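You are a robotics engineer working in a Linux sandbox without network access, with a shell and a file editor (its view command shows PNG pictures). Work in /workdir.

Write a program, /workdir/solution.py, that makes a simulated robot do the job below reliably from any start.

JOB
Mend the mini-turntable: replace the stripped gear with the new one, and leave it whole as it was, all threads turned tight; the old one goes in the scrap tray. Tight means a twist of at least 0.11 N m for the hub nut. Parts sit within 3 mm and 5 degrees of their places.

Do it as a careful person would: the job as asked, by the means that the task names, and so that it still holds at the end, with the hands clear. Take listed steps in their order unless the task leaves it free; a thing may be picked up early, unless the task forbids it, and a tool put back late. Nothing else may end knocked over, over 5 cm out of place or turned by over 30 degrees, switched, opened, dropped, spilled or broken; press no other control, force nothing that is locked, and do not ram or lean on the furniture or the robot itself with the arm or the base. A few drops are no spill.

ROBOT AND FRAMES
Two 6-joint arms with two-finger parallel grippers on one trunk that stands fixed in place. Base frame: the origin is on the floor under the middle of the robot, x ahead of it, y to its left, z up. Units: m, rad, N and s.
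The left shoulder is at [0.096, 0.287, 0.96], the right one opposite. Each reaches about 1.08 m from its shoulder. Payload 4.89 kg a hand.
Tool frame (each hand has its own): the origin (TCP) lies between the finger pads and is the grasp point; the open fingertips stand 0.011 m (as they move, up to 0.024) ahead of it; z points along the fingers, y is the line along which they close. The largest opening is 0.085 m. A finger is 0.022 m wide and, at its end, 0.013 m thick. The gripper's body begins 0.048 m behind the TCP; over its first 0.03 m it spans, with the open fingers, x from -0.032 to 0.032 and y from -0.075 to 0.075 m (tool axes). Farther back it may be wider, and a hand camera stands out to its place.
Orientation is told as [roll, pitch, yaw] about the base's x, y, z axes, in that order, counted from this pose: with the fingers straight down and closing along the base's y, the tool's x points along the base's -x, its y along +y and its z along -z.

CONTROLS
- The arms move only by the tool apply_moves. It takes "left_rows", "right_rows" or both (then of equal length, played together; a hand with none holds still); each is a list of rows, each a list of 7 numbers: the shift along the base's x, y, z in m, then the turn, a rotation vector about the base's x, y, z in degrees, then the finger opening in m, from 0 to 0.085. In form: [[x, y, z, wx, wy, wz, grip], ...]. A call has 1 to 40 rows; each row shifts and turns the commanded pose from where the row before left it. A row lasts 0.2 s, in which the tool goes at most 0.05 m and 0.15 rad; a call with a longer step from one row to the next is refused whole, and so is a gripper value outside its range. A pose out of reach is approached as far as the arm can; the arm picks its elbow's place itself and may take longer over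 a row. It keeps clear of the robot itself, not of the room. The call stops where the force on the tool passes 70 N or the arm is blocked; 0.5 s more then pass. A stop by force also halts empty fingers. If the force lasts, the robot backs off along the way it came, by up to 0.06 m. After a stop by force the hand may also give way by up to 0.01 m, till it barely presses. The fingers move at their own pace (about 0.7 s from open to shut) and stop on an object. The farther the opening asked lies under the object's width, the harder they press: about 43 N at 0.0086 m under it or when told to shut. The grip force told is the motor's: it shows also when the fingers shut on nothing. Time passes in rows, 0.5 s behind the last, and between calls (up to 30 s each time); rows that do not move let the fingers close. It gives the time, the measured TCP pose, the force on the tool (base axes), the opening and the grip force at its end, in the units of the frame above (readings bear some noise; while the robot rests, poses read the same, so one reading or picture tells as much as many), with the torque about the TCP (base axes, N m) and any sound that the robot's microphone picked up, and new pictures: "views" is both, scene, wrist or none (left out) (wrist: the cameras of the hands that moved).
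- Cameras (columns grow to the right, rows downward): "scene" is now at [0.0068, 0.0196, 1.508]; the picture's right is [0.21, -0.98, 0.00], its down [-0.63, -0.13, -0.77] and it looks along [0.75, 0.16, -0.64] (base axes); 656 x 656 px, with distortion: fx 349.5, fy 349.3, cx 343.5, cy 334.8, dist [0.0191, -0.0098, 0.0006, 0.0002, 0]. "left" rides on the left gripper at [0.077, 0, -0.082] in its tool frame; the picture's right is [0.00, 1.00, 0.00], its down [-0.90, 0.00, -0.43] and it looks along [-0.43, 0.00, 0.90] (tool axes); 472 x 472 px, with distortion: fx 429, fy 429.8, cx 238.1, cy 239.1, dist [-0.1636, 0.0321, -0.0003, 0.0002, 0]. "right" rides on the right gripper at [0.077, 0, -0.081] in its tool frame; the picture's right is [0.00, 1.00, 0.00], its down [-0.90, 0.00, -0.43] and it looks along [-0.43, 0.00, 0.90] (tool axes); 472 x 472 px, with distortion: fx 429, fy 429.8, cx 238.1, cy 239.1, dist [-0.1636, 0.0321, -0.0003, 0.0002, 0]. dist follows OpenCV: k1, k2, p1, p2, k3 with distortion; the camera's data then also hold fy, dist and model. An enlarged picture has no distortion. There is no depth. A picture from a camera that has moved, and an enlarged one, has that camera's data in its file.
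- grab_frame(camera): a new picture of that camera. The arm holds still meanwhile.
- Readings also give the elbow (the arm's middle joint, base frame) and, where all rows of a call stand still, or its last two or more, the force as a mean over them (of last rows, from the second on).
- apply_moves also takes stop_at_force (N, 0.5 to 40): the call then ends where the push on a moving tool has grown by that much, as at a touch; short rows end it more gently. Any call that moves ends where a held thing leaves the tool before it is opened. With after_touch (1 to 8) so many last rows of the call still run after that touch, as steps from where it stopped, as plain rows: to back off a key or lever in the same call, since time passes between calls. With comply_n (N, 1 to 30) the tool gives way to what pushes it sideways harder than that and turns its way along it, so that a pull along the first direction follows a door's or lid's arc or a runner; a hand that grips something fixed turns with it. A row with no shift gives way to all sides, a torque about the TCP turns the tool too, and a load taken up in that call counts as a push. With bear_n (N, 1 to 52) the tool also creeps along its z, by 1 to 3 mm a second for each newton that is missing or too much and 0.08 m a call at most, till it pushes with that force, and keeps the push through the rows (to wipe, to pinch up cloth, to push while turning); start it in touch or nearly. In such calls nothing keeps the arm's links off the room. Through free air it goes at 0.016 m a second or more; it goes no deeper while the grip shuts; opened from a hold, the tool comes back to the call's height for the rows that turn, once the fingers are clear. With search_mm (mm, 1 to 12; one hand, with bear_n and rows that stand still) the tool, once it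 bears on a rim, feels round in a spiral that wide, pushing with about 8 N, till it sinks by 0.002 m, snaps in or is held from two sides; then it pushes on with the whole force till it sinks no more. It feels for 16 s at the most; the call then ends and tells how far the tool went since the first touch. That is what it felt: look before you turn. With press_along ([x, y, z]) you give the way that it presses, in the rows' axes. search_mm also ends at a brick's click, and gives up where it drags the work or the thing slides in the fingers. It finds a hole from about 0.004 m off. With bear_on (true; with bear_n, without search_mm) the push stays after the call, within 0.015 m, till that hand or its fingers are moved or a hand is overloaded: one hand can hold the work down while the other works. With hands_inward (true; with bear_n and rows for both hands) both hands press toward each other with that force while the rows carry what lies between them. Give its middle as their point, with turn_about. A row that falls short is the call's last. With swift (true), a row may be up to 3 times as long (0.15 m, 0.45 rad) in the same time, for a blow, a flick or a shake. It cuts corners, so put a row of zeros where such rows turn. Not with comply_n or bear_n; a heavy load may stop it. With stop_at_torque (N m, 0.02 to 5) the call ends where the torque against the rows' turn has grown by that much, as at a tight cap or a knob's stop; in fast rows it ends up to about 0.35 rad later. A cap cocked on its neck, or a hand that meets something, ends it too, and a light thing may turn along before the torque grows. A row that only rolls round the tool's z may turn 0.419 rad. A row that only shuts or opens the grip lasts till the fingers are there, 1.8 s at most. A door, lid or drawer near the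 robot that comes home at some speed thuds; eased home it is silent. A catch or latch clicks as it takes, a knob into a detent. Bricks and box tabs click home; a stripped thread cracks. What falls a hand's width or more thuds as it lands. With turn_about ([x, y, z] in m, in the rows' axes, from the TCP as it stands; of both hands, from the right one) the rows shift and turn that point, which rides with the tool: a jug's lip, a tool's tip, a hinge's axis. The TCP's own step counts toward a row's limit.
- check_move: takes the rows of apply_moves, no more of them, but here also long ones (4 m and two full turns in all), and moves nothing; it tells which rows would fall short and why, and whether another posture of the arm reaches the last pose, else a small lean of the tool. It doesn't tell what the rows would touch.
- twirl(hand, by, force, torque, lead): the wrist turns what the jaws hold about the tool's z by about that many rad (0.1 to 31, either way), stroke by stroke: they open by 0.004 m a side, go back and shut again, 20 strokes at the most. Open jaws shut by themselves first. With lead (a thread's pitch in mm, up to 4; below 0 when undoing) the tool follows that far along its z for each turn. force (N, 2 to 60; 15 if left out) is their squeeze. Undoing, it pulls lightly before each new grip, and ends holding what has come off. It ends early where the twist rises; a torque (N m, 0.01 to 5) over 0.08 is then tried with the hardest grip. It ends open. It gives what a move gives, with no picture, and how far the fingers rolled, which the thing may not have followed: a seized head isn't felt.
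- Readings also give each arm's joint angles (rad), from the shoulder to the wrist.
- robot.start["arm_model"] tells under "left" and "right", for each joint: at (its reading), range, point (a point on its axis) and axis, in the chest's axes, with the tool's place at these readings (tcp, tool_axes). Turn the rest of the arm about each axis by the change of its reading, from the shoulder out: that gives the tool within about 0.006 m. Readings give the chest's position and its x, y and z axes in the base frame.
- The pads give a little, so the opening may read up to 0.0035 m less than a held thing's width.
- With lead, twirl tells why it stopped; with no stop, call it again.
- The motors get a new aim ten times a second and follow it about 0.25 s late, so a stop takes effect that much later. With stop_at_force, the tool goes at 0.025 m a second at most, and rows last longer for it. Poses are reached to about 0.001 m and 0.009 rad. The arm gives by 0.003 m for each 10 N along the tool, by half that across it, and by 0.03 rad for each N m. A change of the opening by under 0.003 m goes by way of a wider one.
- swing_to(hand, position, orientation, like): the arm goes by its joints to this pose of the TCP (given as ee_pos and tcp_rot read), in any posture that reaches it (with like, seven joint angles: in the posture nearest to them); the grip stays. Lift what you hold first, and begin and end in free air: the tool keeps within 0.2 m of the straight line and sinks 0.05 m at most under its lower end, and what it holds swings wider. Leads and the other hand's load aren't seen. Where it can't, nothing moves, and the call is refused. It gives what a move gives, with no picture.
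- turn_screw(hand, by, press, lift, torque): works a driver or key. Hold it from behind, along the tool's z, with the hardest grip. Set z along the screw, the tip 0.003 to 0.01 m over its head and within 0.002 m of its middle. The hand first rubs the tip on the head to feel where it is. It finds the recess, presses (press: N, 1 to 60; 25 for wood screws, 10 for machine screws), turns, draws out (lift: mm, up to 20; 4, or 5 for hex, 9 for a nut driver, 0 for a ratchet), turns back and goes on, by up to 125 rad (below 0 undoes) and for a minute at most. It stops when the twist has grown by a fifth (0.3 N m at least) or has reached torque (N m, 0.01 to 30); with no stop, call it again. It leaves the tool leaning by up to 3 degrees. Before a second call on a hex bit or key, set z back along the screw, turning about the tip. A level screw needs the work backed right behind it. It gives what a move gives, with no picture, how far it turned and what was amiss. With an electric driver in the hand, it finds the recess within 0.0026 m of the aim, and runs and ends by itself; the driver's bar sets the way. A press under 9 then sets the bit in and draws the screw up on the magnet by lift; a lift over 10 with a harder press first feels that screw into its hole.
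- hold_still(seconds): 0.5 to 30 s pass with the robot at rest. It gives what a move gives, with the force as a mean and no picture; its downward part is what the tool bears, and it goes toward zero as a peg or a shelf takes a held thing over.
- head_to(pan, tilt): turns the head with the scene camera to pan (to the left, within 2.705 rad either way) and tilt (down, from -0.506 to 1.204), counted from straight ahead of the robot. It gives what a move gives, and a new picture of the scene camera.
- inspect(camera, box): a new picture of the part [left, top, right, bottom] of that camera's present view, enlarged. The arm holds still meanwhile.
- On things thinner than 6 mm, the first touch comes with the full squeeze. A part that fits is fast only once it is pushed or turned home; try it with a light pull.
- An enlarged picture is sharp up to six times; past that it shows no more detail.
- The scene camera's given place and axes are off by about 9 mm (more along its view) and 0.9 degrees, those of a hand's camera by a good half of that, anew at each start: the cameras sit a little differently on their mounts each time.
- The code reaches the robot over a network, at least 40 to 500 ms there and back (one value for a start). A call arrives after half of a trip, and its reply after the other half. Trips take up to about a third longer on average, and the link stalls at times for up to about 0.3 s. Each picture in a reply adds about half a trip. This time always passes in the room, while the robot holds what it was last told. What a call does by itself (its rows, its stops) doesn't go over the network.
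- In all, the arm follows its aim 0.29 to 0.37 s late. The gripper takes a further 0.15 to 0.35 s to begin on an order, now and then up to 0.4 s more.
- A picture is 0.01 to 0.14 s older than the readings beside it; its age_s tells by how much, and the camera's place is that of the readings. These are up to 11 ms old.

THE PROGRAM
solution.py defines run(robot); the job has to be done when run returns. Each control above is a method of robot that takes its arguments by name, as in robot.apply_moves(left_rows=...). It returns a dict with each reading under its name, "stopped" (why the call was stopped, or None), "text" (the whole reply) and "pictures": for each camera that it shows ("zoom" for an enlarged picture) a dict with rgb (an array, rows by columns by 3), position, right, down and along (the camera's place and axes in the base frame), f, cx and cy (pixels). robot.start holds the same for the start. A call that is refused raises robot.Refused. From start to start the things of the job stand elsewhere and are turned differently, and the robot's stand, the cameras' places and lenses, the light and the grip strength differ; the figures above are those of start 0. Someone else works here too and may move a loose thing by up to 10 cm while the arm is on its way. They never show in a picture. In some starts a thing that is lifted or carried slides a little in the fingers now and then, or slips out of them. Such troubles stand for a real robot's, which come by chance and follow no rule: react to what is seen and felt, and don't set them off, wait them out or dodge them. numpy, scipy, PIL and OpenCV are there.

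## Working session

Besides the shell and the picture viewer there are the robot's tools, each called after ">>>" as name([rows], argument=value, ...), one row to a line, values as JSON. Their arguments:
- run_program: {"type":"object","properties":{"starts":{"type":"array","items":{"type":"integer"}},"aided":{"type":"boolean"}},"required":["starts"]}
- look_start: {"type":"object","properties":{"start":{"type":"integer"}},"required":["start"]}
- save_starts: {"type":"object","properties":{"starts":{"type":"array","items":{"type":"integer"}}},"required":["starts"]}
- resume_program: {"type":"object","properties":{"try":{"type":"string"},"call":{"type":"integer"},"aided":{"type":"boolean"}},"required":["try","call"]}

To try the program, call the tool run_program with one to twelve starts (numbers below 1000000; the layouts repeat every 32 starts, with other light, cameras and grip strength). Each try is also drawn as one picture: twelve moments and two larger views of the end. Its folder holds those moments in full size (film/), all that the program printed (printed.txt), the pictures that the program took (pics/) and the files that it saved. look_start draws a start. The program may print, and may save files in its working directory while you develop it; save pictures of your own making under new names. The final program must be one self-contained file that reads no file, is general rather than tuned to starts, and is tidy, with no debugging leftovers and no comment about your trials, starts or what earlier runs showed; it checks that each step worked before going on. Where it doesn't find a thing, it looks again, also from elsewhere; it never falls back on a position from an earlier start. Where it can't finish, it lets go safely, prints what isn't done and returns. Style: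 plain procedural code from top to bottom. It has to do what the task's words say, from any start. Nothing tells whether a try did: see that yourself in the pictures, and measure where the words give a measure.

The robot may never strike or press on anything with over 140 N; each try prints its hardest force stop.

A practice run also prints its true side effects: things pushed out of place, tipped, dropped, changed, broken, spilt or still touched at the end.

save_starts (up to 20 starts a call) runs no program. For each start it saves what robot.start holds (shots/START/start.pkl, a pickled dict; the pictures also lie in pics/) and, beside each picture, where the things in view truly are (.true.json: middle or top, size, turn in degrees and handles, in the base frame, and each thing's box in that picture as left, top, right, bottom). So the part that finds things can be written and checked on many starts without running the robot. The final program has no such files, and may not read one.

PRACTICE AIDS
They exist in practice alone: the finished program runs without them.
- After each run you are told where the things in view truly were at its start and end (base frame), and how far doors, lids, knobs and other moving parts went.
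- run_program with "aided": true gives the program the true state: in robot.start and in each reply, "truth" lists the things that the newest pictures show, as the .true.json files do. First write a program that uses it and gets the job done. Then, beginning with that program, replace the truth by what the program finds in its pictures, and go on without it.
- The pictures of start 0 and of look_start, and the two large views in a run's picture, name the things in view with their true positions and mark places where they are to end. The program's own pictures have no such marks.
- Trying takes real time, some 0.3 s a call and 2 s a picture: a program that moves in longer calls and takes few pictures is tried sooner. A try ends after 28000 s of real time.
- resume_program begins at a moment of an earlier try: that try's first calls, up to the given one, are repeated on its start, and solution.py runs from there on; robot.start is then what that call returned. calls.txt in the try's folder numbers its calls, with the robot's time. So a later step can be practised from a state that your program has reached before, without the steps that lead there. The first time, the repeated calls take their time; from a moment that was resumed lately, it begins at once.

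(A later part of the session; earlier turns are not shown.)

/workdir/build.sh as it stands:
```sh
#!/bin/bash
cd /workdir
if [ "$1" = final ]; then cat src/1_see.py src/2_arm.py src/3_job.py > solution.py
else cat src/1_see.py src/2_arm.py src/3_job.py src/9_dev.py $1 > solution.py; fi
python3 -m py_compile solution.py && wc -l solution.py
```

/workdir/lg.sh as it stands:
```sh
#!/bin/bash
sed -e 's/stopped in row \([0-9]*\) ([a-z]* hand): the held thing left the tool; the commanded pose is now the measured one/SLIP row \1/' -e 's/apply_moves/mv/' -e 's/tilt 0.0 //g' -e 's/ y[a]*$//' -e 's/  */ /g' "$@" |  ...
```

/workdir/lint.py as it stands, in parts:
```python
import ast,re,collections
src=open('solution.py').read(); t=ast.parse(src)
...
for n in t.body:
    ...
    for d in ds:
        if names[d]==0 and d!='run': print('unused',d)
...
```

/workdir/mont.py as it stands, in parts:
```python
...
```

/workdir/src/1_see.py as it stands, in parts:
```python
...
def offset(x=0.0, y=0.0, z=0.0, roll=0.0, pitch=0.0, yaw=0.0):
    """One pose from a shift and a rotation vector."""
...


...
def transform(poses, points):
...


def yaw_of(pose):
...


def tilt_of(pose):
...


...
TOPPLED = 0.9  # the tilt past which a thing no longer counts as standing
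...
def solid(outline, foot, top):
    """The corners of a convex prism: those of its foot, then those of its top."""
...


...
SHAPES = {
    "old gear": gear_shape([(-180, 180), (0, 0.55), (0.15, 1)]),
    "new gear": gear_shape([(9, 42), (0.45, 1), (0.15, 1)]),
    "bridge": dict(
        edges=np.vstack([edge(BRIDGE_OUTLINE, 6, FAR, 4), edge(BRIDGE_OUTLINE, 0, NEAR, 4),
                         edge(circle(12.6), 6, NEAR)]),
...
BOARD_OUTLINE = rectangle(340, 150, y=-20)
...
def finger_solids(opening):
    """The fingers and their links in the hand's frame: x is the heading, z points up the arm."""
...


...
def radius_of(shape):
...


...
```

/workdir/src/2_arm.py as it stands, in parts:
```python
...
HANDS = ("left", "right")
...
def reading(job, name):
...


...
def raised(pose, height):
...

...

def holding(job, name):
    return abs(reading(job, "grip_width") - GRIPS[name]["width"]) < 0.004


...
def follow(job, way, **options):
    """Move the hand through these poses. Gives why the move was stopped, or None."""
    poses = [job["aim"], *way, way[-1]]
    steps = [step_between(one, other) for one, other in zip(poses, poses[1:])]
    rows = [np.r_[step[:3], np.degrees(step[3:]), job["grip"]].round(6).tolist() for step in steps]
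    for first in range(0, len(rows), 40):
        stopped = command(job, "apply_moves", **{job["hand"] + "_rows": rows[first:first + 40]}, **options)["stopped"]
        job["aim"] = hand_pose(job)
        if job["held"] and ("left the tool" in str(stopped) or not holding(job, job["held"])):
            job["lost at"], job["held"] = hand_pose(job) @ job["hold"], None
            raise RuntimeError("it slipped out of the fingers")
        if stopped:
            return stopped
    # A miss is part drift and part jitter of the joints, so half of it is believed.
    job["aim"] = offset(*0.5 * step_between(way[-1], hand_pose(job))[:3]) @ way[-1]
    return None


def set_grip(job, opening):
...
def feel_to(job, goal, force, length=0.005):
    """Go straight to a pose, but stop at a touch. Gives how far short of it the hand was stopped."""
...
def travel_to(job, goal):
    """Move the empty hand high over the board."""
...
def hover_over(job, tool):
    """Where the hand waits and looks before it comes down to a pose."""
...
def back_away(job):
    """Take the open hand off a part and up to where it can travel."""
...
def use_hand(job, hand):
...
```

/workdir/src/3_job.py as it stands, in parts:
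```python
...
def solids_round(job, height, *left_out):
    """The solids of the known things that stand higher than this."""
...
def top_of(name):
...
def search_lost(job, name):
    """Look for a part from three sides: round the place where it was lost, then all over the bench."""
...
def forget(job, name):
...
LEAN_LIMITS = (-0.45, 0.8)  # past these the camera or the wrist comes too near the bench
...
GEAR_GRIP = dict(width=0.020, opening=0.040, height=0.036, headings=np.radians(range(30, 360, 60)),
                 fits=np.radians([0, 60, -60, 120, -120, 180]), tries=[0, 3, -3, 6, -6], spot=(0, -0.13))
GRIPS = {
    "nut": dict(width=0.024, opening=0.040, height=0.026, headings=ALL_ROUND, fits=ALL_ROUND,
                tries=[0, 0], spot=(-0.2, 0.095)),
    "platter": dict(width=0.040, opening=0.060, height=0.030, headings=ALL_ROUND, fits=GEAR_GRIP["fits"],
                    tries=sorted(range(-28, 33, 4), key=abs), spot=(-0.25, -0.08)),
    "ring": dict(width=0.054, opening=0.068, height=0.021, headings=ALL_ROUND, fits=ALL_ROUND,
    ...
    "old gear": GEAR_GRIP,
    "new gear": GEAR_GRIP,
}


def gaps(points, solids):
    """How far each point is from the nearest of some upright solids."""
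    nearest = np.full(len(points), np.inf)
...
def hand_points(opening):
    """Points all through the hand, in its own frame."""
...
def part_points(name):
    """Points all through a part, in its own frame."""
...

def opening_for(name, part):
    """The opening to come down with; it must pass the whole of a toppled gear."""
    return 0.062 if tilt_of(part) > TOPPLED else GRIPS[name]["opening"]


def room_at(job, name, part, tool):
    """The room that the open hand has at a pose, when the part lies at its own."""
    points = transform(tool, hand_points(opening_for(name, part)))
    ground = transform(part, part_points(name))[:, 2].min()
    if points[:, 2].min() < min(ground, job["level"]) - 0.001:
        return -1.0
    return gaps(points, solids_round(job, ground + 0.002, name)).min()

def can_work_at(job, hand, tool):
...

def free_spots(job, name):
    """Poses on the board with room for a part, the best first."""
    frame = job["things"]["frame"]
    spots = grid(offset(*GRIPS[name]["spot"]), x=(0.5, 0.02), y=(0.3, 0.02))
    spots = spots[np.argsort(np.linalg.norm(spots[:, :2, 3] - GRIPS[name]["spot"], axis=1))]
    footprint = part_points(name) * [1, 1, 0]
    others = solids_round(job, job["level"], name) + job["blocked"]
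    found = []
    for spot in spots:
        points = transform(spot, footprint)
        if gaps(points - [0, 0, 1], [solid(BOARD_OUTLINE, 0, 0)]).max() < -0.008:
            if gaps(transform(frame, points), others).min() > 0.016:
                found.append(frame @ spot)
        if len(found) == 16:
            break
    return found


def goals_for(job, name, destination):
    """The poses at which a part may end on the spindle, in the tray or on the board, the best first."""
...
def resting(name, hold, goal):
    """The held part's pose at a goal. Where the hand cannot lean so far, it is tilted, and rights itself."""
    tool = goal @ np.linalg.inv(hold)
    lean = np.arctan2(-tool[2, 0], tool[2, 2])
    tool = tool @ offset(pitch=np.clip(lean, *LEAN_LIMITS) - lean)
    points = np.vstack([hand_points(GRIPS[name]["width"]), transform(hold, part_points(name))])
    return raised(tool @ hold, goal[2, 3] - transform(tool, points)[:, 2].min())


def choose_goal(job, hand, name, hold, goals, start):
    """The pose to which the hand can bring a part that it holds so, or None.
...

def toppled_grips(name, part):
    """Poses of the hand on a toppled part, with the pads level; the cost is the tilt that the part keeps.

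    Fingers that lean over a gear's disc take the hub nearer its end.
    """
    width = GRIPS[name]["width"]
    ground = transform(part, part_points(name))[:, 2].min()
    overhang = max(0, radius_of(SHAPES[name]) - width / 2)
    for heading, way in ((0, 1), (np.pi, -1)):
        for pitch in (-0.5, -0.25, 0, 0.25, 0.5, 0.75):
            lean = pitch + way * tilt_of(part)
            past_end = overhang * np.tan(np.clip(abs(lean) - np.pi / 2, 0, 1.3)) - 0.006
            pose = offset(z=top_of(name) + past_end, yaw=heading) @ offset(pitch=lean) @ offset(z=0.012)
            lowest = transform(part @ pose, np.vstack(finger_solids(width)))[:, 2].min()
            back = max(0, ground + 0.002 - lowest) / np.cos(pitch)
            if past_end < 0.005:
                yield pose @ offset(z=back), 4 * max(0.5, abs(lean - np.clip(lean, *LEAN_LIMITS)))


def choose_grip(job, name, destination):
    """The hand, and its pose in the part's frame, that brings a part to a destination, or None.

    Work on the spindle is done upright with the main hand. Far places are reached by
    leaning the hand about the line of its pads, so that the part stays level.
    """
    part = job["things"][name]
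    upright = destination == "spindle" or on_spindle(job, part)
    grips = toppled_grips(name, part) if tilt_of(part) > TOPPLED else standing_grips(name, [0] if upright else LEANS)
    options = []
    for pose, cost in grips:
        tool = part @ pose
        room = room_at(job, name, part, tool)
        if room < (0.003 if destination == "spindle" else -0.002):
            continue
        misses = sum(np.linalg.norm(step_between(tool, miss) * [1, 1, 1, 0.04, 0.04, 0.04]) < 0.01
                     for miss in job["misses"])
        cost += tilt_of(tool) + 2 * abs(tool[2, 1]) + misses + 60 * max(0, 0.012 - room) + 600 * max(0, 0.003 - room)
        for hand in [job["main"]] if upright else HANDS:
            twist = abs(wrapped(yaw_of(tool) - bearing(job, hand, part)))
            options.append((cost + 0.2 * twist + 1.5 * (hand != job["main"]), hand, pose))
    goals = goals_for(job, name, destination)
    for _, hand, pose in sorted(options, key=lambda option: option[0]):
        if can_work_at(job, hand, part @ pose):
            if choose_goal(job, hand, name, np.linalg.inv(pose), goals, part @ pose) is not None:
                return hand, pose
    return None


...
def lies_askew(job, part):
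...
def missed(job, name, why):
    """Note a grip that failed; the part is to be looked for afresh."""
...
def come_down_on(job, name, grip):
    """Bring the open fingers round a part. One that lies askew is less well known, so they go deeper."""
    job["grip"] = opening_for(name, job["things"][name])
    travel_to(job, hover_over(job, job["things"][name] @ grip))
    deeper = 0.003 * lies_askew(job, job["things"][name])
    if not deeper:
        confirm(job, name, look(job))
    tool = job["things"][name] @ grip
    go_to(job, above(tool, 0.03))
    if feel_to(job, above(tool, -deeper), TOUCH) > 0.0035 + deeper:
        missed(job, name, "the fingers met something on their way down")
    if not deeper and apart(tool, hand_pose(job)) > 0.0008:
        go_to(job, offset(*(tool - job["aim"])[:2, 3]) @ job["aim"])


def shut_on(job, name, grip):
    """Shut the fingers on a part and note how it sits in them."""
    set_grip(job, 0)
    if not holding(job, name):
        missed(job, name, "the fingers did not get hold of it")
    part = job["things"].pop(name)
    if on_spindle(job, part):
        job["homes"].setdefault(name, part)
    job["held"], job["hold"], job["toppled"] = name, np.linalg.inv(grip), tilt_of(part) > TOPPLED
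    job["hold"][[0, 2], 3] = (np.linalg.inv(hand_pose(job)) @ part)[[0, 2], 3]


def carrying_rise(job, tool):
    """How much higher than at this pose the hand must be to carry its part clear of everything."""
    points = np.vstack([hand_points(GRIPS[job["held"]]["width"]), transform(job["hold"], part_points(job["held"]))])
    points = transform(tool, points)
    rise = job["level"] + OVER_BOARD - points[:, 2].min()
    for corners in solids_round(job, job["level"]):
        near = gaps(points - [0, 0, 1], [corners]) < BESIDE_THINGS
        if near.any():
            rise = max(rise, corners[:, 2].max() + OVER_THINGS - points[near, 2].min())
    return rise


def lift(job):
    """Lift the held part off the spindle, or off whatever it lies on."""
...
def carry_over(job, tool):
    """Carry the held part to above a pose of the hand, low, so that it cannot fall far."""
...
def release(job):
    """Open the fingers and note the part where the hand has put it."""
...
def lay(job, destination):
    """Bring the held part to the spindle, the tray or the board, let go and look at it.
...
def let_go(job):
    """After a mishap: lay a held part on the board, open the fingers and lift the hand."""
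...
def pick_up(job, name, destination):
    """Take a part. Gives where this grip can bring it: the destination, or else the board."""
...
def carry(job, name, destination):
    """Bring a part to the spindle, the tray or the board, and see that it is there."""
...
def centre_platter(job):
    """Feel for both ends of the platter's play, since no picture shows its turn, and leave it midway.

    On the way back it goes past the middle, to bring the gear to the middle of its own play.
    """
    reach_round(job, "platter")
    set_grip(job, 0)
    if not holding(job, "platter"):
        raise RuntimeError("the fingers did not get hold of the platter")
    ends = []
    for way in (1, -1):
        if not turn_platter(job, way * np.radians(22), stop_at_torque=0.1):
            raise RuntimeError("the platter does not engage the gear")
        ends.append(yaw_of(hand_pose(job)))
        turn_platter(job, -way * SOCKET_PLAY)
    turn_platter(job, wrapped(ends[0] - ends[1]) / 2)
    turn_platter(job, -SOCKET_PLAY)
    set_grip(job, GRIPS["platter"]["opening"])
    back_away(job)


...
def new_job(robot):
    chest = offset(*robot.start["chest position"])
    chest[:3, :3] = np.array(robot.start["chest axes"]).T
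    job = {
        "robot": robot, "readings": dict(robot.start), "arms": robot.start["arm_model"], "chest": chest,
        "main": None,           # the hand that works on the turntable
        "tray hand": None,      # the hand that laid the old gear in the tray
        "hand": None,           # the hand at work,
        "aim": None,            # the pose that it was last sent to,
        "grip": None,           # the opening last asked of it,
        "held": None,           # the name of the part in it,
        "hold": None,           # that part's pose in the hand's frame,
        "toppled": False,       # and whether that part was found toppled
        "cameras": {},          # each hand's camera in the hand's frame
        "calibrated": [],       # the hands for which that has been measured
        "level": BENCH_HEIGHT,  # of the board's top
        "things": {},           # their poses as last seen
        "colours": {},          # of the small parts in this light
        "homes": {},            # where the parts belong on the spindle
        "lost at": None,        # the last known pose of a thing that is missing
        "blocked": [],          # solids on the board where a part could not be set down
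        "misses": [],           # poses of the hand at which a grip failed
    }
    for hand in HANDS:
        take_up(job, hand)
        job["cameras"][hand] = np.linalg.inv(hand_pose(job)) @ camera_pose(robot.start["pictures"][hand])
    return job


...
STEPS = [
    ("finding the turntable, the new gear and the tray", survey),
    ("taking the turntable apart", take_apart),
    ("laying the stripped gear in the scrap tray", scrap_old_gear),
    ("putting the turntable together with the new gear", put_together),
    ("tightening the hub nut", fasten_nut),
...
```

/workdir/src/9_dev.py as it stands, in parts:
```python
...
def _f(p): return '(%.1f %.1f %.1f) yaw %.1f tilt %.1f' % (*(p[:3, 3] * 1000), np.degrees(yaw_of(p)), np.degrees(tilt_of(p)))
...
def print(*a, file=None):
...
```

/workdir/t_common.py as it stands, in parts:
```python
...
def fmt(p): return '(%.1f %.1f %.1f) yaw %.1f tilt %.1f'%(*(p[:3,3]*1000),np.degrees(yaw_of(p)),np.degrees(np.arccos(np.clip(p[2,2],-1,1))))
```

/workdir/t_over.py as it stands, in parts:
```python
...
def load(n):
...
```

```bash
cd /workdir && python3 - <<'E'
def rep(a,b,n=1):
    global s
    assert s.count(a)==n,(a,s.count(a)); s=s.replace(a,b)
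p='src/2_arm.py'; s=open(p).read()
rep('''def holding(job, name):
    return abs(reading(job, "grip_width") - GRIPS[name]["width"]) < 0.004
''','''def holding(job, width):
    return abs(reading(job, "grip_width") - width) < 0.004
''')
rep('not holding(job, job["held"])','not holding(job, job["width"])')
open(p,'w').write(s)

p='src/3_job.py'; s=open(p).read()
rep('''    "new gear": GEAR_GRIP,
}
''','''    "new gear": GEAR_GRIP,
}

# For pinching a toppled part across its faces: their distance, and the TCP's from the part's axis.
PINCHES = {"nut": (0.014, 0.024), "old gear": (0.008, 0.040), "new gear": (0.008, 0.040)}
''')
rep('''def opening_for(name, part):
    """The opening to come down with; it must pass the whole of a toppled gear."""
    return 0.062 if tilt_of(part) > TOPPLED else GRIPS[name]["opening"]


def room_at(job, name, part, tool):
    """The room that the open hand has at a pose, when the part lies at its own."""
    points = transform(tool, hand_points(opening_for(name, part)))
    ground = transform(part, part_points(name))[:, 2].min()
    if points[:, 2].min() < min(ground, job["level"]) - 0.001:
        return -1.0
    return''','''def jaws_for(name, part, tool):
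    """The part's width between the pads, and the opening to come down with, which passes all of a toppled part."""
    if tilt_of(part) < TOPPLED:
        return GRIPS[name]["width"], GRIPS[name]["opening"]
    if abs(part[:3, 2] @ tool[:3, 1]) > 0.5:
        return PINCHES[name][0], PINCHES[name][0] + 0.018
    return GRIPS[name]["width"], 2 * radius_of(SHAPES[name]) + 0.013


def room_at(job, name, part, tool):
    """The room that the open hand has at a pose, when the part lies at its own.

    At a toppled part the fingers go far to shut, so they need room on the way too.
    """
    width, opening = jaws_for(name, part, tool)
    points = transform(tool, hand_points(opening))
    ground = transform(part, part_points(name))[:, 2].min()
    if points[:, 2].min() < min(ground, job["level"]) - 0.001:
        return -1.0
    if tilt_of(part) > TOPPLED:
        points = transform(tool, np.vstack([hand_points(gap) for gap in np.linspace(width, opening, 5)]))
    return''')
rep('''def free_spots(job, name):
    """Poses on the board with room for a part, the best first."""''','''def free_spots(job, name):
    """Poses on the board with room for a part, the best first. One that was found toppled gets more room."""''')
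rep('''            if gaps(transform(frame, points), others).min() > 0.016:
''','''            if gaps(transform(frame, points), others).min() > room:
''')
rep('''        if gaps(points - [0, 0, 1], [solid(BOARD_OUTLINE, 0, 0)]).max() < -0.008:
''','''        if gaps(points - [0, 0, 1], [solid(BOARD_OUTLINE, 0, 0)]).max() < 0.008 - room:
''')
rep('''    found = []
    for spot in spots:''','''    room, found = 0.03 if job["held"] and job["toppled"] else 0.016, []
    for spot in spots:''')
rep('''    """The held part's pose at a goal. Where the hand cannot lean so far, it is tilted, and rights itself."""
    tool = goal @ np.linalg.inv(hold)
    lean = np.arctan2(-tool[2, 0], tool[2, 2])
    tool = tool @ offset(pitch=np.clip(lean, *LEAN_LIMITS) - lean)
    points = np.vstack([hand_points(GRIPS[name]["width"]), transform(hold, part_points(name))])
    return raised(tool @ hold, goal[2, 3] - transform(tool, points)[:, 2].min())
''','''    """The held part's pose at a goal, with the pads level. Where the hand cannot lean so far, the part is tilted."""
    tool = goal @ np.linalg.inv(hold)
    tool = tool @ offset(roll=-np.arcsin(np.clip(tool[2, 1], -1, 1)))
    lean = np.arctan2(-tool[2, 0], tool[2, 2])
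    tool = tool @ offset(pitch=np.clip(lean, *LEAN_LIMITS) - lean)
    points = np.vstack([hand_points(GRIPS[name]["width"]), transform(hold, part_points(name))])
    x, y = (goal - tool @ hold)[:2, 3]
    return offset(x, y, goal[2, 3] - transform(tool, points)[:, 2].min()) @ tool @ hold
''')
rep('''    """Poses of the hand on a toppled part, with the pads level; the cost is the tilt that the part keeps.

    Fingers that lean over a gear's disc take the hub nearer its end.
    """
    width = GRIPS[name]["width"]
''','''    """Poses of the hand on a toppled part; the cost is the tilt that the part keeps when it is set down.

    With the pads level it can be righted; fingers that lean over a gear's disc take the hub nearer its end.
    A part that lies against something can still be pinched at its top and shifted to a free place.
    """
    thickness, distance = PINCHES[name]
    for heading in (np.pi / 2, -np.pi / 2):
        yield offset(z=thickness / 2, pitch=np.pi / 2) @ offset(z=distance, yaw=heading), 4 * np.pi / 2
    width = GRIPS[name]["width"]
''')
rep('''    job["grip"] = opening_for(name, job["things"][name])
    travel_to(job, hover_over(job, job["things"][name] @ grip))
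    deeper = 0.003 * lies_askew(job, job["things"][name])
''','''    part = job["things"][name]
    _, job["grip"] = jaws_for(name, part, part @ grip)
    travel_to(job, hover_over(job, part @ grip))
    deeper = 0.003 * lies_askew(job, part)
''')
rep('''    set_grip(job, 0)
    if not holding(job, name):
        missed(job, name, "the fingers did not get hold of it")
    part = job["things"].pop(name)
''','''    part = job["things"][name]
    job["width"], _ = jaws_for(name, part, part @ grip)
    set_grip(job, 0)
    if not holding(job, job["width"]):
        missed(job, name, "the fingers did not get hold of it")
    del job["things"][name]
''')
rep('hand_points(GRIPS[job["held"]]["width"])','hand_points(job["width"])')
rep('not holding(job, "platter")','not holding(job, GRIPS["platter"]["width"])')
rep('''        "hold": None,           # that part's pose in the hand's frame,
''','''        "hold": None,           # that part's pose in the hand's frame,
        "width": None,          # its width between the pads,
''')
rep('''# and whether that part was found toppled''','''# and whether it was found toppled''')
open(p,'w').write(s)
E
./build.sh final; python3 lint.py
cat > t_12b.py <<'E'
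from t_common import *
job,P=pickle.load(open('/tmp/j12.pkl','rb')); job['width']=None
print('radius',radius_of(SHAPES['old gear']),radius_of(SHAPES['nut']))
for pose in P:
    job['things']['old gear']=pose; t0=time.time()
    hand,g=choose_grip(job,'old gear','board'); tool=pose@g
    print(hand,fmt(tool),'jaws',jaws_for('old gear',pose,tool),'room %.1f'%(1000*room_at(job,'old gear',pose,tool)),'%.1fs'%(time.time()-t0))
    j=dict(job,held='old gear',toppled=True); goals=goals_for(j,'old gear','board')
    goal=choose_goal(j,hand,'old gear',np.linalg.inv(g),goals,tool); print('    goal',fmt(np.linalg.inv(job['things']['base'])@goal),'tool',fmt(goal@g))
E
python3 t_12b.py
```

```text
1647 solution.py
radius 0.02375889307185838 0.011800000000000003Traceback (most recent call last):
  File "/workdir/t_12b.py", line 6, in <module>
    hand,g=choose_grip(job,'old gear','board'); tool=pose@g
    ^^^^^^
TypeError: cannot unpack non-iterable NoneType object
```

```bash
cd /workdir && cat > t_12c.py <<'E'
from t_common import *
job,P=pickle.load(open('/tmp/j12.pkl','rb')); job['width']=None
for pose in P[::2]:
    job['things']['old gear']=pose; print(fmt(pose))
    for g,c in toppled_grips('old gear',pose):
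        tool=pose@g; w,o=jaws_for('old gear',pose,tool)
        inb=np.linalg.inv(job['things']['base'])
        rooms=[round(1000*gaps(transform(tool,hand_points(o)),[transform(job['things']['base'],s)]).min()) for s in SHAPES['base']['solids']]
        print('  ',fmt(inb@tool),'cost %.1f'%c,(w,round(o,3)),'room %.1f'%(1000*room_at(job,'old gear',pose,tool)),rooms,[can_work_at(job,h,tool) for h in HANDS])
E
python3 t_12c.py
```

```text
(790.0 224.8 812.8) yaw 150.2 tilt 116.4
   (44.0 24.0 81.4) yaw -74.8 tilt 26.4 cost 6.3 (0.008, 0.026) room 8.3 [30, 11, 9, 56, 31] [False, False]
   (44.0 24.0 81.4) yaw 105.2 tilt 26.4 cost 6.3 (0.008, 0.026) room 8.3 [30, 11, 9, 56, 31] [False, False]
   (53.0 26.4 49.2) yaw -164.8 tilt 28.6 cost 2.9 (0.02, np.float64(0.061)) room -3.7 [9, 39, 1, 85, 19] [False, False]
   (52.0 26.1 48.8) yaw -164.8 tilt 14.3 cost 3.9 (0.02, np.float64(0.061)) room -2.6 [9, 32, 1, 76, 21] [True, False]
   (51.8 26.1 46.8) yaw -164.8 tilt 0.0 cost 4.9 (0.02, np.float64(0.061)) room -3.9 [9, 19, 1, 64, 25] [True, False]
   (51.8 26.1 46.8) yaw 15.2 tilt 0.0 cost 6.3 (0.02, np.float64(0.061)) room -3.9 [9, 19, 1, 64, 25] [True, False]
   (52.0 26.1 48.8) yaw 15.2 tilt 14.3 cost 5.3 (0.02, np.float64(0.061)) room -2.6 [9, 32, 1, 76, 21] [True, False]
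   (53.0 26.4 49.2) yaw 15.2 tilt 28.6 cost 4.3 (0.02, np.float64(0.061)) room -3.7 [9, 39, 1, 85, 19] [False, False]
   (56.9 27.5 48.0) yaw 15.2 tilt 43.0 cost 3.3 (0.02, np.float64(0.061)) room -3.8 [8, 41, 2, 87, 21] [False, False]
(787.1 221.5 812.6) yaw 145.5 tilt 116.3
   (44.6 17.9 81.2) yaw -79.5 tilt 26.3 cost 6.3 (0.008, 0.026) room 4.8 [30, 10, 5, 55, 33] [False, False]
   (44.6 17.9 81.2) yaw 100.5 tilt 26.3 cost 6.3 (0.008, 0.026) room 4.8 [30, 10, 5, 55, 33] [False, False]
   (53.7 19.6 49.0) yaw -169.5 tilt 28.6 cost 2.9 (0.02, np.float64(0.061)) room -2.8 [9, 39, 7, 84, 20] [False, False]
   (52.7 19.4 48.6) yaw -169.5 tilt 14.3 cost 3.9 (0.02, np.float64(0.061)) room -2.1 [9, 30, 8, 76, 22] [True, False]
   (52.6 19.4 46.6) yaw -169.5 tilt 0.0 cost 4.9 (0.02, np.float64(0.061)) room -1.6 [9, 18, 7, 63, 26] [True, False]
   (52.6 19.4 46.6) yaw 10.5 tilt 0.0 cost 6.3 (0.02, np.float64(0.061)) room -1.6 [9, 18, 7, 63, 26] [True, False]
   (52.7 19.4 48.6) yaw 10.5 tilt 14.3 cost 5.3 (0.02, np.float64(0.061)) room -2.1 [9, 30, 8, 76, 22] [True, False]
   (53.7 19.6 49.0) yaw 10.5 tilt 28.6 cost 4.3 (0.02, np.float64(0.061)) room -2.8 [9, 39, 7, 84, 20] [False, False]
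   (57.7 20.3 47.8) yaw 10.5 tilt 43.0 cost 3.3 (0.02, np.float64(0.061)) room -2.7 [8, 41, 7, 86, 22] [False, False]
(787.3 222.0 812.6) yaw 149.7 tilt 113.8
   (42.6 19.5 82.2) yaw -75.3 tilt 23.8 cost 6.3 (0.008, 0.026) room 6.4 [32, 9, 7, 54, 30] [False, False]
   (42.6 19.5 82.2) yaw 104.7 tilt 23.8 cost 6.3 (0.008, 0.026) room 6.4 [32, 9, 7, 54, 30] [False, False]
   (52.9 22.2 48.8) yaw -165.3 tilt 28.6 cost 2.7 (0.02, np.float64(0.061)) room -4.9 [8, 40, 5, 82, 17] [False, False]
   (51.6 21.8 48.4) yaw -165.3 tilt 14.3 cost 3.7 (0.02, np.float64(0.061)) room -1.3 [9, 30, 5, 75, 19] [True, False]
   (51.8 21.9 46.4) yaw -165.3 tilt 0.0 cost 4.7 (0.02, np.float64(0.061)) room -3.2 [9, 18, 5, 63, 24] [True, False]
   (52.0 22.0 48.4) yaw -165.3 tilt 14.3 cost 5.7 (0.02, np.float64(0.061)) room -3.8 [9, 7, 5, 50, 23] [True, False]
   (52.0 22.0 48.4) yaw 14.7 tilt 14.3 cost 7.1 (0.02, np.float64(0.061)) room -3.8 [9, 7, 5, 40, 23] [True, False]
   (51.8 21.9 46.4) yaw 14.7 tilt 0.0 cost 6.1 (0.02, np.float64(0.061)) room -3.2 [9, 18, 5, 63, 24] [True, False]
   (51.6 21.8 48.4) yaw 14.7 tilt 14.3 cost 5.1 (0.02, np.float64(0.061)) room -1.3 [9, 30, 5, 75, 19] [True, False]
   (52.9 22.2 48.8) yaw 14.7 tilt 28.6 cost 4.1 (0.02, np.float64(0.061)) room -4.9 [8, 40, 5, 82, 17] [False, False]
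   (56.3 23.1 47.6) yaw 14.7 tilt 43.0 cost 3.1 (0.02, np.float64(0.061)) room -4.2 [8, 41, 5, 84, 19] [False, False]
```

```bash
cd /workdir && python3 - <<'E'
def rep(a,b,n=1):
    global s
    assert s.count(a)==n,(a,s.count(a)); s=s.replace(a,b)
p='src/3_job.py'; s=open(p).read()
rep('''# For pinching a toppled part across its faces: their distance, and the TCP's from the part's axis.
PINCHES = {"nut": (0.014, 0.024), "old gear": (0.008, 0.040), "new gear": (0.008, 0.040)}''',
'''# For pinching a toppled part across its faces: its thickness, and how far the fingertips stay from its axis.
PINCHES = {"nut": (0.014, 0.0), "old gear": (0.008, 0.016), "new gear": (0.008, 0.016)}''')
rep('''    for heading in (np.pi / 2, -np.pi / 2):
        yield offset(z=thickness / 2, pitch=np.pi / 2) @ offset(z=distance, yaw=heading), 4 * np.pi / 2
''','''    for lean in (0, 0.3, -0.3):
        tips = offset(z=thickness / 2, yaw=lean) @ offset(x=distance, pitch=tilt_of(part))
        for heading in (np.pi / 2, -np.pi / 2):
            yield tips @ offset(z=0.024, yaw=heading), 4 * max(tilt_of(part), np.pi / 2)
''')
rep('2 * radius_of(SHAPES[name]) + 0.013','2 * radius_of(SHAPES[name]) + 0.015')
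open(p,'w').write(s)
E
python3 t_12b.py
```

```text
radius 0.02375889307185838 0.011800000000000003
left (799.3 219.5 849.4) yaw 60.2 tilt 0.0 jaws (0.008, 0.026) room 8.1 0.6s
    goal (-140.0 -110.0 22.8) yaw 180.0 tilt 63.6 tool (567.7 265.6 818.9) yaw 45.0 tilt 52.8
left (814.0 205.1 814.0) yaw 143.0 tilt 14.3 jaws (0.02, np.float64(0.06251778614371675)) room -1.2 0.6s
    goal (-140.0 -110.0 20.9) yaw 180.0 tilt 55.2 tool (593.2 240.1 812.6) yaw 135.0 tilt 45.8
left (795.9 215.5 849.2) yaw 55.5 tilt 0.0 jaws (0.008, 0.026) room 6.6 0.5s
    goal (-140.0 -110.0 22.9) yaw 180.0 tilt 63.7 tool (567.7 265.5 819.0) yaw 45.0 tilt 52.6
left (809.5 205.0 812.3) yaw 144.7 tilt 0.0 jaws (0.02, np.float64(0.06251778614371675)) room -0.2 0.5s
    goal (-140.0 -110.0 23.6) yaw 180.0 tilt 67.5 tool (598.5 234.8 809.6) yaw 135.0 tilt 45.8
left (812.4 207.3 813.8) yaw 149.7 tilt 14.3 jaws (0.02, np.float64(0.06251778614371675)) room -1.3 0.6s
    goal (-140.0 -110.0 20.5) yaw 180.0 tilt 53.6 tool (593.2 240.1 811.8) yaw 135.0 tilt 45.8
```

```bash
cd /workdir && python3 - <<'E'
def rep(a,b,n=1):
    global s
    assert s.count(a)==n,(a,s.count(a)); s=s.replace(a,b)
p='src/3_job.py'; s=open(p).read()
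a=s.index('def toppled_grips'); b=s.index('def choose_grip')
s=s[:a]+'''def toppled_grips(name, part):
    """Poses of the hand on a toppled part, with the pads level; the cost is the tilt that the part keeps.

    Fingers that lean over a gear's disc take the hub nearer its end.
    """
    width = GRIPS[name]["width"]
    ground = transform(part, part_points(name))[:, 2].min()
    overhang = max(0, radius_of(SHAPES[name]) - width / 2)
    for heading, way in ((0, 1), (np.pi, -1)):
        for pitch in (-0.5, -0.25, 0, 0.25, 0.5, 0.75):
            lean = pitch + way * tilt_of(part)
            past_end = overhang * np.tan(np.clip(abs(lean) - np.pi / 2, 0, 1.3)) - 0.006
            pose = offset(z=top_of(name) + past_end, yaw=heading) @ offset(pitch=lean) @ offset(z=0.012)
            lowest = transform(part @ pose, np.vstack(finger_solids(width)))[:, 2].min()
            back = max(0, ground + 0.002 - lowest) / np.cos(pitch)
            if past_end < 0.005:
                yield pose @ offset(z=back), 4 * max(0.5, abs(lean - np.clip(lean, *LEAN_LIMITS)))
    if np.sin(tilt_of(part)) > 0.7:
        yield from pinches(name, part)


def pinches(name, part):
    """Poses of the hand across a toppled part's faces. They cannot right it, but get it away from what it lies by."""
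    thickness, distance = PINCHES[name]
    for lean in (0, 0.3, -0.3):
        tips = offset(z=thickness / 2, yaw=lean) @ offset(x=distance, pitch=tilt_of(part))
        for heading in (np.pi / 2, -np.pi / 2):
            yield tips @ offset(z=0.024, yaw=heading), 5.6


'''+s[b:]
rep('''    """The held part's pose at a goal, with the pads level. Where the hand cannot lean so far, the part is tilted."""
    tool = goal @ np.linalg.inv(hold)
    tool = tool @ offset(roll=-np.arcsin(np.clip(tool[2, 1], -1, 1)))
''','''    """The held part's pose at a goal. Where the hand cannot lean so far, it is tilted; a pinched one stays toppled."""
    tool = goal @ np.linalg.inv(hold)
    if abs(tool[2, 1]) > 0.5:
        tool = offset(yaw=yaw_of(tool))
''')
open(p,'w').write(s)
E
python3 t_12b.py
cat > x_wedge.py <<'E'

# practice: lay toppled parts against things, then let the program recover them
_RND = np.random.default_rng()
def topple(job, name):
    part = job["things"][name]; hand = job["main"]; use_hand(job, hand)
    lean = 1.05
    h = GRIPS[name]["height"] - 0.024 + 0.012 * np.cos(lean) + 0.011 * np.sin(lean)
    for heading in _RND.permutation(GRIPS[name]["headings"]):
        grip = offset(z=h, yaw=heading) @ offset(pitch=lean) @ offset(z=0.012)
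        tool = part @ grip
        if can_work_at(job, hand, tool) and room_at(job, name, part, tool) > 0.003: break
    else:
        print("cannot topple"); return False
    for _ in range(40):
        end = offset(*tool[:3, 3], yaw=_RND.uniform(-3, 3)) @ offset(pitch=lean - 1.5)
        if can_work_at(job, hand, end) and room_at(job, name, part, raised(end, 0.01)) > 0.003: break
    else:
        print("cannot topple"); return False
    come_down_on(job, name, grip); shut_on(job, name, grip); lift(job)
    pts = np.vstack([hand_points(0.02), transform(job["hold"], part_points(name))])
    end = raised(end, job["level"] - transform(end, pts)[:, 2].min())
    carry_over(job, end); feel_to(job, end, 4); release(job); back_away(job); forget(job, name)
    return True
def wedge(job, name, on_base):
    if not topple(job, name): return
    search_lost(job, name); part = job["things"][name]; hand = job["main"]
    if np.sin(tilt_of(part)) < 0.7: print("not toppled"); return
    grip = next(g for g, _ in pinches(name, part) if can_work_at(job, hand, part @ g))
    come_down_on(job, name, grip); shut_on(job, name, grip); lift(job)
    base = job["things"]["base"]; flat = offset(pitch=-tilt_of(part)); pts = part_points(name)
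    for _ in range(20000):
        x, y = _RND.uniform(-1, 1, 2) * (0.05 if on_base else 0.2)
        if on_base and np.hypot(x, y) > 0.045: continue
        goal = base @ offset(x, y, yaw=_RND.uniform(-4, 4)) @ flat
        ground = job["level"] + (0.019 if on_base else 0)
        goal = raised(goal, ground - transform(goal, pts)[:, 2].min()); P = transform(goal, pts)
        if gaps(transform(np.linalg.inv(base), P) - [0, 0, 1], [solid(BOARD_OUTLINE, 0, 0)]).max() > -0.02: continue
        if not 0.001 < gaps(P, solids_round(job, ground + 0.002)).min() < 0.003: continue
        tool = goal @ np.linalg.inv(job["hold"])
        if not can_work_at(job, hand, tool) or room_at(job, name, goal, tool) < 0.003: continue
        if max(room_at(job, name, goal, goal @ g) for g, c in toppled_grips(name, goal) if c != 5.6) < 0.001: break
    else:
        print("no place"); lay(job, "board"); return
    carry_over(job, tool); feel_to(job, raised(tool, -0.002), 3, 0.003)
    job["lost at"], job["held"] = goal, None
    set_grip(job, 0.03); back_away(job)
    print("WEDGED", name, _f(np.linalg.inv(base) @ goal))
def practise(job):
    GEAR_GRIP["spot"] = (-0.14, -0.11)
    def attempt(name, on_base):
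        try: wedge(job, name, on_base)
        except (RuntimeError, StopIteration) as e: print("dev", e); let_go(job)
        _shut = globals()["shut_on"]
        def shut(job, n, g):
            print("   grip", "pinch" if abs(g[2, 1]) > 0.5 else "plain", "on tilt %.0f" % np.degrees(tilt_of(job["things"][n]))); _shut(job, n, g)
        globals()["shut_on"] = shut
        try: carry(job, name, "board"); print("RECOVERED", name)
        finally: globals()["shut_on"] = _shut
    lay(job, pick_up(job, "new gear", "board"))
    attempt("new gear", True); attempt("new gear", False)
    GRIPS["nut"]["spot"] = (0.0, -0.125); lay(job, pick_up(job, "nut", "board"))
    attempt("nut", _RND.random() < 0.4)
    GEAR_GRIP["spot"] = (0, -0.13)
STEPS.insert(3, ("practice", practise))
E
./build.sh x_wedge.py
```

```text
radius 0.02375889307185838 0.011800000000000003
left (799.3 219.5 849.4) yaw 60.2 tilt 0.0 jaws (0.008, 0.026) room 8.1 0.7s
    goal (-140.0 -110.0 26.0) yaw -150.0 tilt 116.4 tool (594.0 246.8 828.0) yaw 75.0 tilt 0.0
left (798.9 216.4 849.4) yaw 53.0 tilt 0.0 jaws (0.008, 0.026) room 8.2 0.6s
    goal (-140.0 -110.0 26.0) yaw -180.0 tilt 115.4 tool (591.1 242.2 828.2) yaw 45.0 tilt 0.0
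left (795.9 215.5 849.2) yaw 55.5 tilt 0.0 jaws (0.008, 0.026) room 6.6 0.6s
    goal (-140.0 -110.0 26.0) yaw 180.0 tilt 116.3 tool (591.3 242.0 828.0) yaw 45.0 tilt 0.0
left (793.7 216.1 850.1) yaw 54.7 tilt 0.0 jaws (0.008, 0.026) room 4.4 0.6s
    goal (-140.0 -110.0 26.2) yaw 180.0 tilt 113.3 tool (590.8 242.5 828.8) yaw 45.0 tilt 0.0
left (796.0 216.9 849.7) yaw 59.7 tilt 0.0 jaws (0.008, 0.026) room 6.8 0.4s
    goal (-140.0 -110.0 26.2) yaw 180.0 tilt 113.8 tool (590.9 242.4 828.7) yaw 45.0 tilt 0.0
1780 solution.py
```

>>> run_program(starts=[12,4,17,22], aided=true)

```text
start 12: the program ran to its end; ended at 1456 s after 533 calls; force stops 0; side effects: tt gear on the floor; picture: runs/039_start12/film.png
truly, at the start (base frame, m): gear middle [0.807, -0.024, 0.781], turned -27.0 degrees; mini-turntable platter middle [0.76, 0.23, 0.826], turned -45.0 degrees; hub nut middle [0.76, 0.23, 0.844], turned -45.0 degrees; scrap tray top [0.866, 0.069, 0.769], turned -57.0 degrees; mini-turntable base middle [0.76, 0.23, 0.807], turned -45.0 degrees; repair board middle [0.746, 0.216, 0.756], turned -45.0 degrees; scrap tray middle [0.866, 0.069, 0.776], turned -57.0 degrees
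truly, at the end (base frame, m): gear middle [0.313, -0.207, 0.016], turned -94.0 degrees; gear bridge middle [0.663, 0.363, 0.768], turned -45.0 degrees; slip ring middle [0.602, 0.451, 0.769], turned -48.0 degrees; mini-turntable platter middle [0.527, 0.35, 0.776], turned -45.0 degrees; hub nut middle [0.686, 0.437, 0.772], turned -11.0 degrees; stripped gear middle [0.865, 0.068, 0.785], turned -57.0 degrees; scrap tray top [0.866, 0.069, 0.769], turned -57.0 degrees
nut: it slipped out of the fingers; trying again
not toppled
RECOVERED new gear
dev the new gear is lost
Stopped: the new gear is lost.
Not done: practice; putting the turntable together with the new gear; tightening the hub nut; a last look at the scrap tray
real 1830 s, cpu 136 s, calls 533

start 4: the program ran to its end; ended at 1487 s after 436 calls; force stops 0; side effects: tt gear on the floor; picture: runs/039_start4/film.png
truly, at the start (base frame, m): gear middle [0.479, -0.527, 0.781], turned 170.0 degrees; mini-turntable platter middle [0.6, -0.425, 0.826], turned -90.0 degrees; hub nut middle [0.6, -0.425, 0.844], turned -90.0 degrees; scrap tray top [0.595, -0.585, 0.769], turned 10.0 degrees; scrap tray middle [0.595, -0.585, 0.776], turned 10.0 degrees; mini-turntable base middle [0.6, -0.425, 0.807], turned -90.0 degrees; repair board middle [0.58, -0.425, 0.756], turned -90.0 degrees
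truly, at the end (base frame, m): gear bridge middle [0.624, -0.263, 0.768], turned -90.0 degrees; slip ring middle [0.645, -0.155, 0.769], turned -90.0 degrees; mini-turntable platter middle [0.52, -0.174, 0.776], turned -90.0 degrees; hub nut middle [0.696, -0.225, 0.772], turned 43.0 degrees; stripped gear middle [0.592, -0.586, 0.785], turned -80.0 degrees; scrap tray top [0.595, -0.585, 0.769], turned 10.0 degrees; mini-turntable base middle [0.6, -0.425, 0.807], turned -90.0 degrees; repair board middle [0.58, -0.425, 0.756], turned -90.0 degrees; scrap tray middle [0.595, -0.585, 0.776], turned 10.0 degrees
dev the fingers did not get hold of it
   grip plain on tilt 122
RECOVERED new gear
dev the new gear is lost
Stopped: the new gear is lost.
Not done: practice; putting the turntable together with the new gear; tightening the hub nut; a last look at the scrap tray
real 2129 s, cpu 432 s, calls 436

start 17: the program ran to its end; ended at 1829 s after 503 calls; force stops 0; side effects: none; picture: runs/039_start17/film.png
truly, at the start (base frame, m): gear middle [0.828, 0.003, 0.781], turned 33.0 degrees; mini-turntable platter middle [0.76, 0.23, 0.826], turned -45.0 degrees; hub nut middle [0.76, 0.23, 0.844], turned -45.0 degrees; scrap tray top [0.873, 0.148, 0.769], turned -134.0 degrees; mini-turntable base middle [0.76, 0.23, 0.807], turned -45.0 degrees; repair board middle [0.746, 0.216, 0.756], turned -45.0 degrees
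truly, at the end (base frame, m): mini-turntable platter middle [0.759, 0.23, 0.826], turned -45.0 degrees; hub nut middle [0.76, 0.23, 0.844], turned 64.0 degrees; stripped gear middle [0.873, 0.15, 0.785], turned -47.0 degrees; scrap tray top [0.876, 0.153, 0.769], turned -138.0 degrees
dev the fingers did not get hold of it
   grip plain on tilt 125
RECOVERED new gear
WEDGED new gear (74.2 -115.9 25.8) yaw -62.2 tilt 122.9
   grip pinch on tilt 107
   grip pinch on tilt 124
new gear: the fingers did not get hold of it; trying again
   grip pinch on tilt 123
new gear: the fingers did not get hold of it; trying again
   grip pinch on tilt 125
new gear: the fingers did not get hold of it; trying again
   grip pinch on tilt 127
   grip pinch on tilt 120
   grip plain on tilt 124
RECOVERED new gear
WEDGED nut (-166.7 -59.8 11.7) yaw -89.2 tilt 84.4
   grip pinch on tilt 86
   grip plain on tilt 86
RECOVERED nut
Done: the new gear is in, the hub nut is tight and the stripped gear lies in the scrap tray.
real 2728 s, cpu 454 s, calls 503

start 22: the program ran to its end; ended at 1289 s after 505 calls; force stops 0; side effects: tt gear on the floor; picture: runs/039_start22/film.png
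truly, at the start (base frame, m): gear middle [0.785, 0.085, 0.781], turned 44.0 degrees; mini-turntable platter middle [0.831, 0.23, 0.826], turned -45.0 degrees; hub nut middle [0.831, 0.23, 0.844], turned -45.0 degrees; scrap tray top [0.965, 0.131, 0.769], turned 47.0 degrees; yellow painting t-shirt middle [0.7, 0.724, 0.784]
truly, at the end (base frame, m): gear middle [0.426, 0.103, 0.017], turned -27.0 degrees; gear bridge middle [0.733, 0.363, 0.768], turned -45.0 degrees; slip ring middle [0.671, 0.452, 0.769], turned -15.0 degrees; mini-turntable platter middle [0.598, 0.351, 0.776], turned -45.0 degrees; hub nut middle [0.756, 0.438, 0.772], turned -17.0 degrees; stripped gear middle [0.966, 0.134, 0.785], turned 167.0 degrees; scrap tray top [0.965, 0.131, 0.769], turned 47.0 degrees
dev the new gear is lost
Stopped: the new gear is lost.
Not done: practice; putting the turntable together with the new gear; tightening the hub nut; a last look at the scrap tray
real 1705 s, cpu 155 s, calls 505
```

```bash
cd /workdir; for s in 12 4 22; do echo "=== $s"; awk '/confirm tray/{f=1} f' runs/039_start$s/log.txt | ./lg.sh | grep -v "any way" | head -48 | cut -c1-150; done
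```

```text
=== 12
[115 447s] confirm tray True (865.8 68.9 765.1) yaw -57.3 q[0.89] TRUE [0.866, 0.069] foot 0.765 yaw -57.0 tilt 0
[117 452s] confirm new gear True (806.5 -23.4 765.1) yaw -26.5 q[0.71] TRUE [0.807, -0.023] foot 0.765 yaw -27.0 tilt 0
[121 460s] shut left (806.7 -22.4 800.5) yaw -56.6 tilt 0.1 w 19.7 43.0
[124 473s] mv (569.1 238.1 800.1) yaw -45.1 tilt 0.1 w 19.7 TOUCH [0.9, 0.2, 0.0] aim (568.8 237.2 825.0)
[124 473s] release (569.7 237.4 764.7) yaw -15.1 tilt 0.1 [0.9, 0.2, 0.0]
[128 478s] confirm new gear True (569.9 237.2 765.1) yaw -14.8 q[0.64] TRUE [0.57, 0.237] foot 0.765 yaw -15.0 tilt 0
[130 483s] confirm new gear True (570.0 236.9 765.1) yaw -14.9 q[0.65] TRUE [0.57, 0.237] foot 0.765 yaw -15.0 tilt 0
[135 493s] shut left (559.7 233.5 798.0) yaw -165.0 tilt 60.2 w 19.9 42.7
[138 503s] mv (560.5 234.1 803.6) yaw -92.7 tilt 25.8 w 19.9 TOUCH [0.0, 0.0, 0.3] aim (560.0 234.7 829.3)
[138 503s] release (558.9 202.1 790.5) yaw 57.3 tilt 85.9 [0.0, 0.0, 0.3]
[141 508s] mv (562.3 266.7 902.5) yaw -92.6 tilt 25.8 w 40.0 None ['heard: thud'] [0.1, 0.4, -0.2] aim (561.5 234.3 833.3)
[142 509s] FALLEN new gear (558.9 202.1 765.1) yaw 57.3 tilt 0.0
[149 524s] found new gear (557.9 205.8 765.1) yaw 152.7 TRUE [0.558, 0.206] foot 0.765 yaw 93.0 tilt 0
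not toppled
[149 524s] CARRY new gear board
RECOVERED new gear
[151 546s] confirm new gear True (558.2 205.7 765.1) yaw 152.7 q[0.64] TRUE [0.558, 0.206] foot 0.765 yaw 93.0 tilt 0
[155 555s] shut left (553.7 214.0 797.9) yaw 122.9 tilt 60.2 w 20.0 42.9
[158 566s] release (573.1 189.7 790.7) yaw -20.5 tilt 86.1 [1.1, 0.3, 0.4]
[161 571s] mv (530.2 240.5 905.6) yaw -50.2 tilt 25.7 w 40.3 None ['heard: thud, thud'] [0.1, 0.2, 0.4] aim (551.7 215.4 830.5)
[161 571s] FALLEN new gear (573.1 189.7 765.1) yaw -20.5 tilt 0.0
dev the new gear is lost
[350 1014s] CARRY new gear board
[350 1014s] FALLEN new gear (573.1 189.7 765.1) yaw -20.5 tilt 0.0
Stopped: the new gear is lost.
Not done: practice; putting the turntable together with the new gear; tightening the hub nut; a last look at the scrap tray
real 1830 s, cpu 136 s, calls 533
=== 4
[89 376s] confirm tray True (595.8 -584.7 765.1) yaw -170.5 q[0.93] TRUE [0.595, -0.585] foot 0.765 yaw 10.0 tilt 0
[91 380s] confirm new gear True (479.0 -527.0 765.1) yaw -70.2 q[0.6] TRUE [0.479, -0.527] foot 0.765 yaw 170.0 tilt 0
[95 387s] shut right (478.3 -527.5 801.0) yaw 19.7 tilt 0.2 w 20.2 34.6
[98 398s] mv (470.2 -285.8 801.1) yaw 29.9 tilt 0.2 w 20.2 TOUCH [0.7, 0.0, 0.4] aim (469.6 -285.5 825.9) 
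[98 398s] release (470.8 -285.3 765.2) yaw -60.1 tilt 0.2 [0.7, 0.0, 0.4]
[102 402s] confirm new gear True (470.6 -285.4 765.1) yaw -59.9 q[0.63] TRUE [0.471, -0.285] foot 0.765 yaw -180.0 tilt 0
[104 406s] confirm new gear True (471.0 -285.5 765.1) yaw -59.7 q[0.64] TRUE [0.471, -0.285] foot 0.765 yaw -180.0 tilt 0
[107 412s] shut right (480.7 -280.2 799.0) yaw 30.2 tilt 60.3 w 20.0 35.0
[110 422s] release (454.3 -259.1 790.7) yaw 49.9 tilt 85.9 [-0.6, -0.7, 0.5]
[113 426s] FALLEN new gear (454.3 -259.1 765.1) yaw 49.9 tilt 0.0
[120 441s] found new gear (460.1 -267.3 791.7) yaw 141.8 tilt 123.6 TRUE [0.47, -0.275] foot 0.745 yaw -176.0 tilt 122
dev the fingers did not get hold of it
[127 480s] CARRY new gear board
[127 480s] FALLEN new gear (460.1 -267.3 791.7) yaw 141.8 tilt 123.6
[134 496s] found new gear (465.0 -272.5 792.0) yaw 144.3 tilt 122.3 TRUE [0.476, -0.28] foot 0.746 yaw -179.0 tilt 121
 grip plain on tilt 122
[138 537s] shut right (490.6 -290.6 791.3) yaw 144.4 tilt 28.7 w 20.1 34.5
[141 550s] mv (494.7 -611.8 814.7) yaw 120.0 tilt 45.9 w 20.1 TOUCH [0.4, -0.4, -0.1] aim (494.0 -612.6 838.9) 
[141 550s] release (490.1 -604.0 784.7) yaw 119.9 tilt 47.8 [0.4, -0.4, -0.1]
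[144 554s] FALLEN new gear (490.1 -604.0 765.1) yaw 119.9 tilt 0.0
[151 570s] found new gear (485.2 -595.5 765.0) yaw -151.6 TRUE [0.485, -0.595] foot 0.765 yaw -91.0 tilt 0
RECOVERED new gear
[153 586s] confirm new gear True (485.0 -595.2 765.0) yaw -151.5 q[0.66] TRUE [0.485, -0.595] foot 0.765 yaw -91.0 tilt 0
[156 592s] shut right (490.0 -604.4 797.9) yaw -61.4 tilt 60.1 w 20.0 34.5
[159 601s] mv (490.1 -604.1 803.5) yaw 21.2 tilt 25.9 w 20.0 TOUCH [0.1, 0.3, 0.9] aim (490.3 -604.5 828.9) 
[159 601s] release (520.0 -592.4 790.8) yaw -68.9 tilt 86.1 [0.1, 0.3, 0.9]
[162 605s] FALLEN new gear (520.0 -592.4 765.1) yaw -68.9 tilt 0.0
[163 607s] mv (458.3 -617.0 904.6) yaw 21.2 tilt 25.9 w 85.2 None ['heard: thud'] [-1.0, -0.4, 0.5] aim (458.0 -617.0 904.9) 
[164 609s] mv (470.5 -573.4 961.7) yaw -20.5 tilt 11.3 w 85.2 None ['heard: thud'] [0.0, -0.2, -0.1] aim (458.1 -617.0 904.7) 
dev the new gear is lost
[298 1052s] CARRY new gear board
[298 1052s] FALLEN new gear (520.0 -592.4 765.1) yaw -68.9 tilt 0.0
Stopped: the new gear is lost.
Not done: practice; putting the turntable together with the new gear; tightening the hub nut; a last look at the scrap tray
real 2129 s, cpu 432 s, calls 436
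=== 22
[118 409s] confirm tray True (965.5 131.8 765.2) yaw 47.3 q[0.86] TRUE [0.965, 0.131] foot 0.765 yaw 47.0 tilt 0
[120 415s] confirm new gear True (784.7 84.7 765.2) yaw -76.3 q[0.68] TRUE [0.785, 0.085] foot 0.765 yaw 44.0 tilt 0
[123 421s] shut left (784.3 84.9 802.1) yaw -46.3 tilt 0.1 w 20.1 36.1
[126 432s] mv (639.7 239.1 801.7) yaw -45.4 tilt 0.2 w 20.1 TOUCH [0.5, -0.2, 0.3] aim (640.3 237.7 827.3)
[126 432s] release (639.9 239.0 764.8) yaw -75.4 tilt 0.2 [0.5, -0.2, 0.3]
[130 436s] confirm new gear True (640.1 238.6 765.2) yaw -75.3 q[0.63] TRUE [0.64, 0.239] foot 0.765 yaw 45.0 tilt 0
[132 441s] confirm new gear True (639.7 238.6 765.2) yaw -75.3 q[0.64] TRUE [0.64, 0.239] foot 0.765 yaw 45.0 tilt 0
[136 449s] shut left (642.2 249.2 799.7) yaw 74.8 tilt 60.5 w 20.1 35.8
[139 457s] release (667.5 271.8 790.5) yaw -104.4 tilt 85.9 [0.4, -0.1, 1.0]
[142 461s] FALLEN new gear (667.5 271.8 765.2) yaw -104.4 tilt 0.0
[143 463s] mv (618.1 221.4 905.9) yaw 45.5 tilt 25.8 w 85.2 None ['heard: thud, thud, thud'] [0.4, 0.1, -0.2] aim (618.5 222.2 905.6)
dev the new gear is lost
[323 869s] CARRY new gear board
[323 869s] FALLEN new gear (667.5 271.8 765.2) yaw -104.4 tilt 0.0
Stopped: the new gear is lost.
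Not done: practice; putting the turntable together with the new gear; tightening the hub nut; a last look at the scrap tray
real 1705 s, cpu 155 s, calls 505
```

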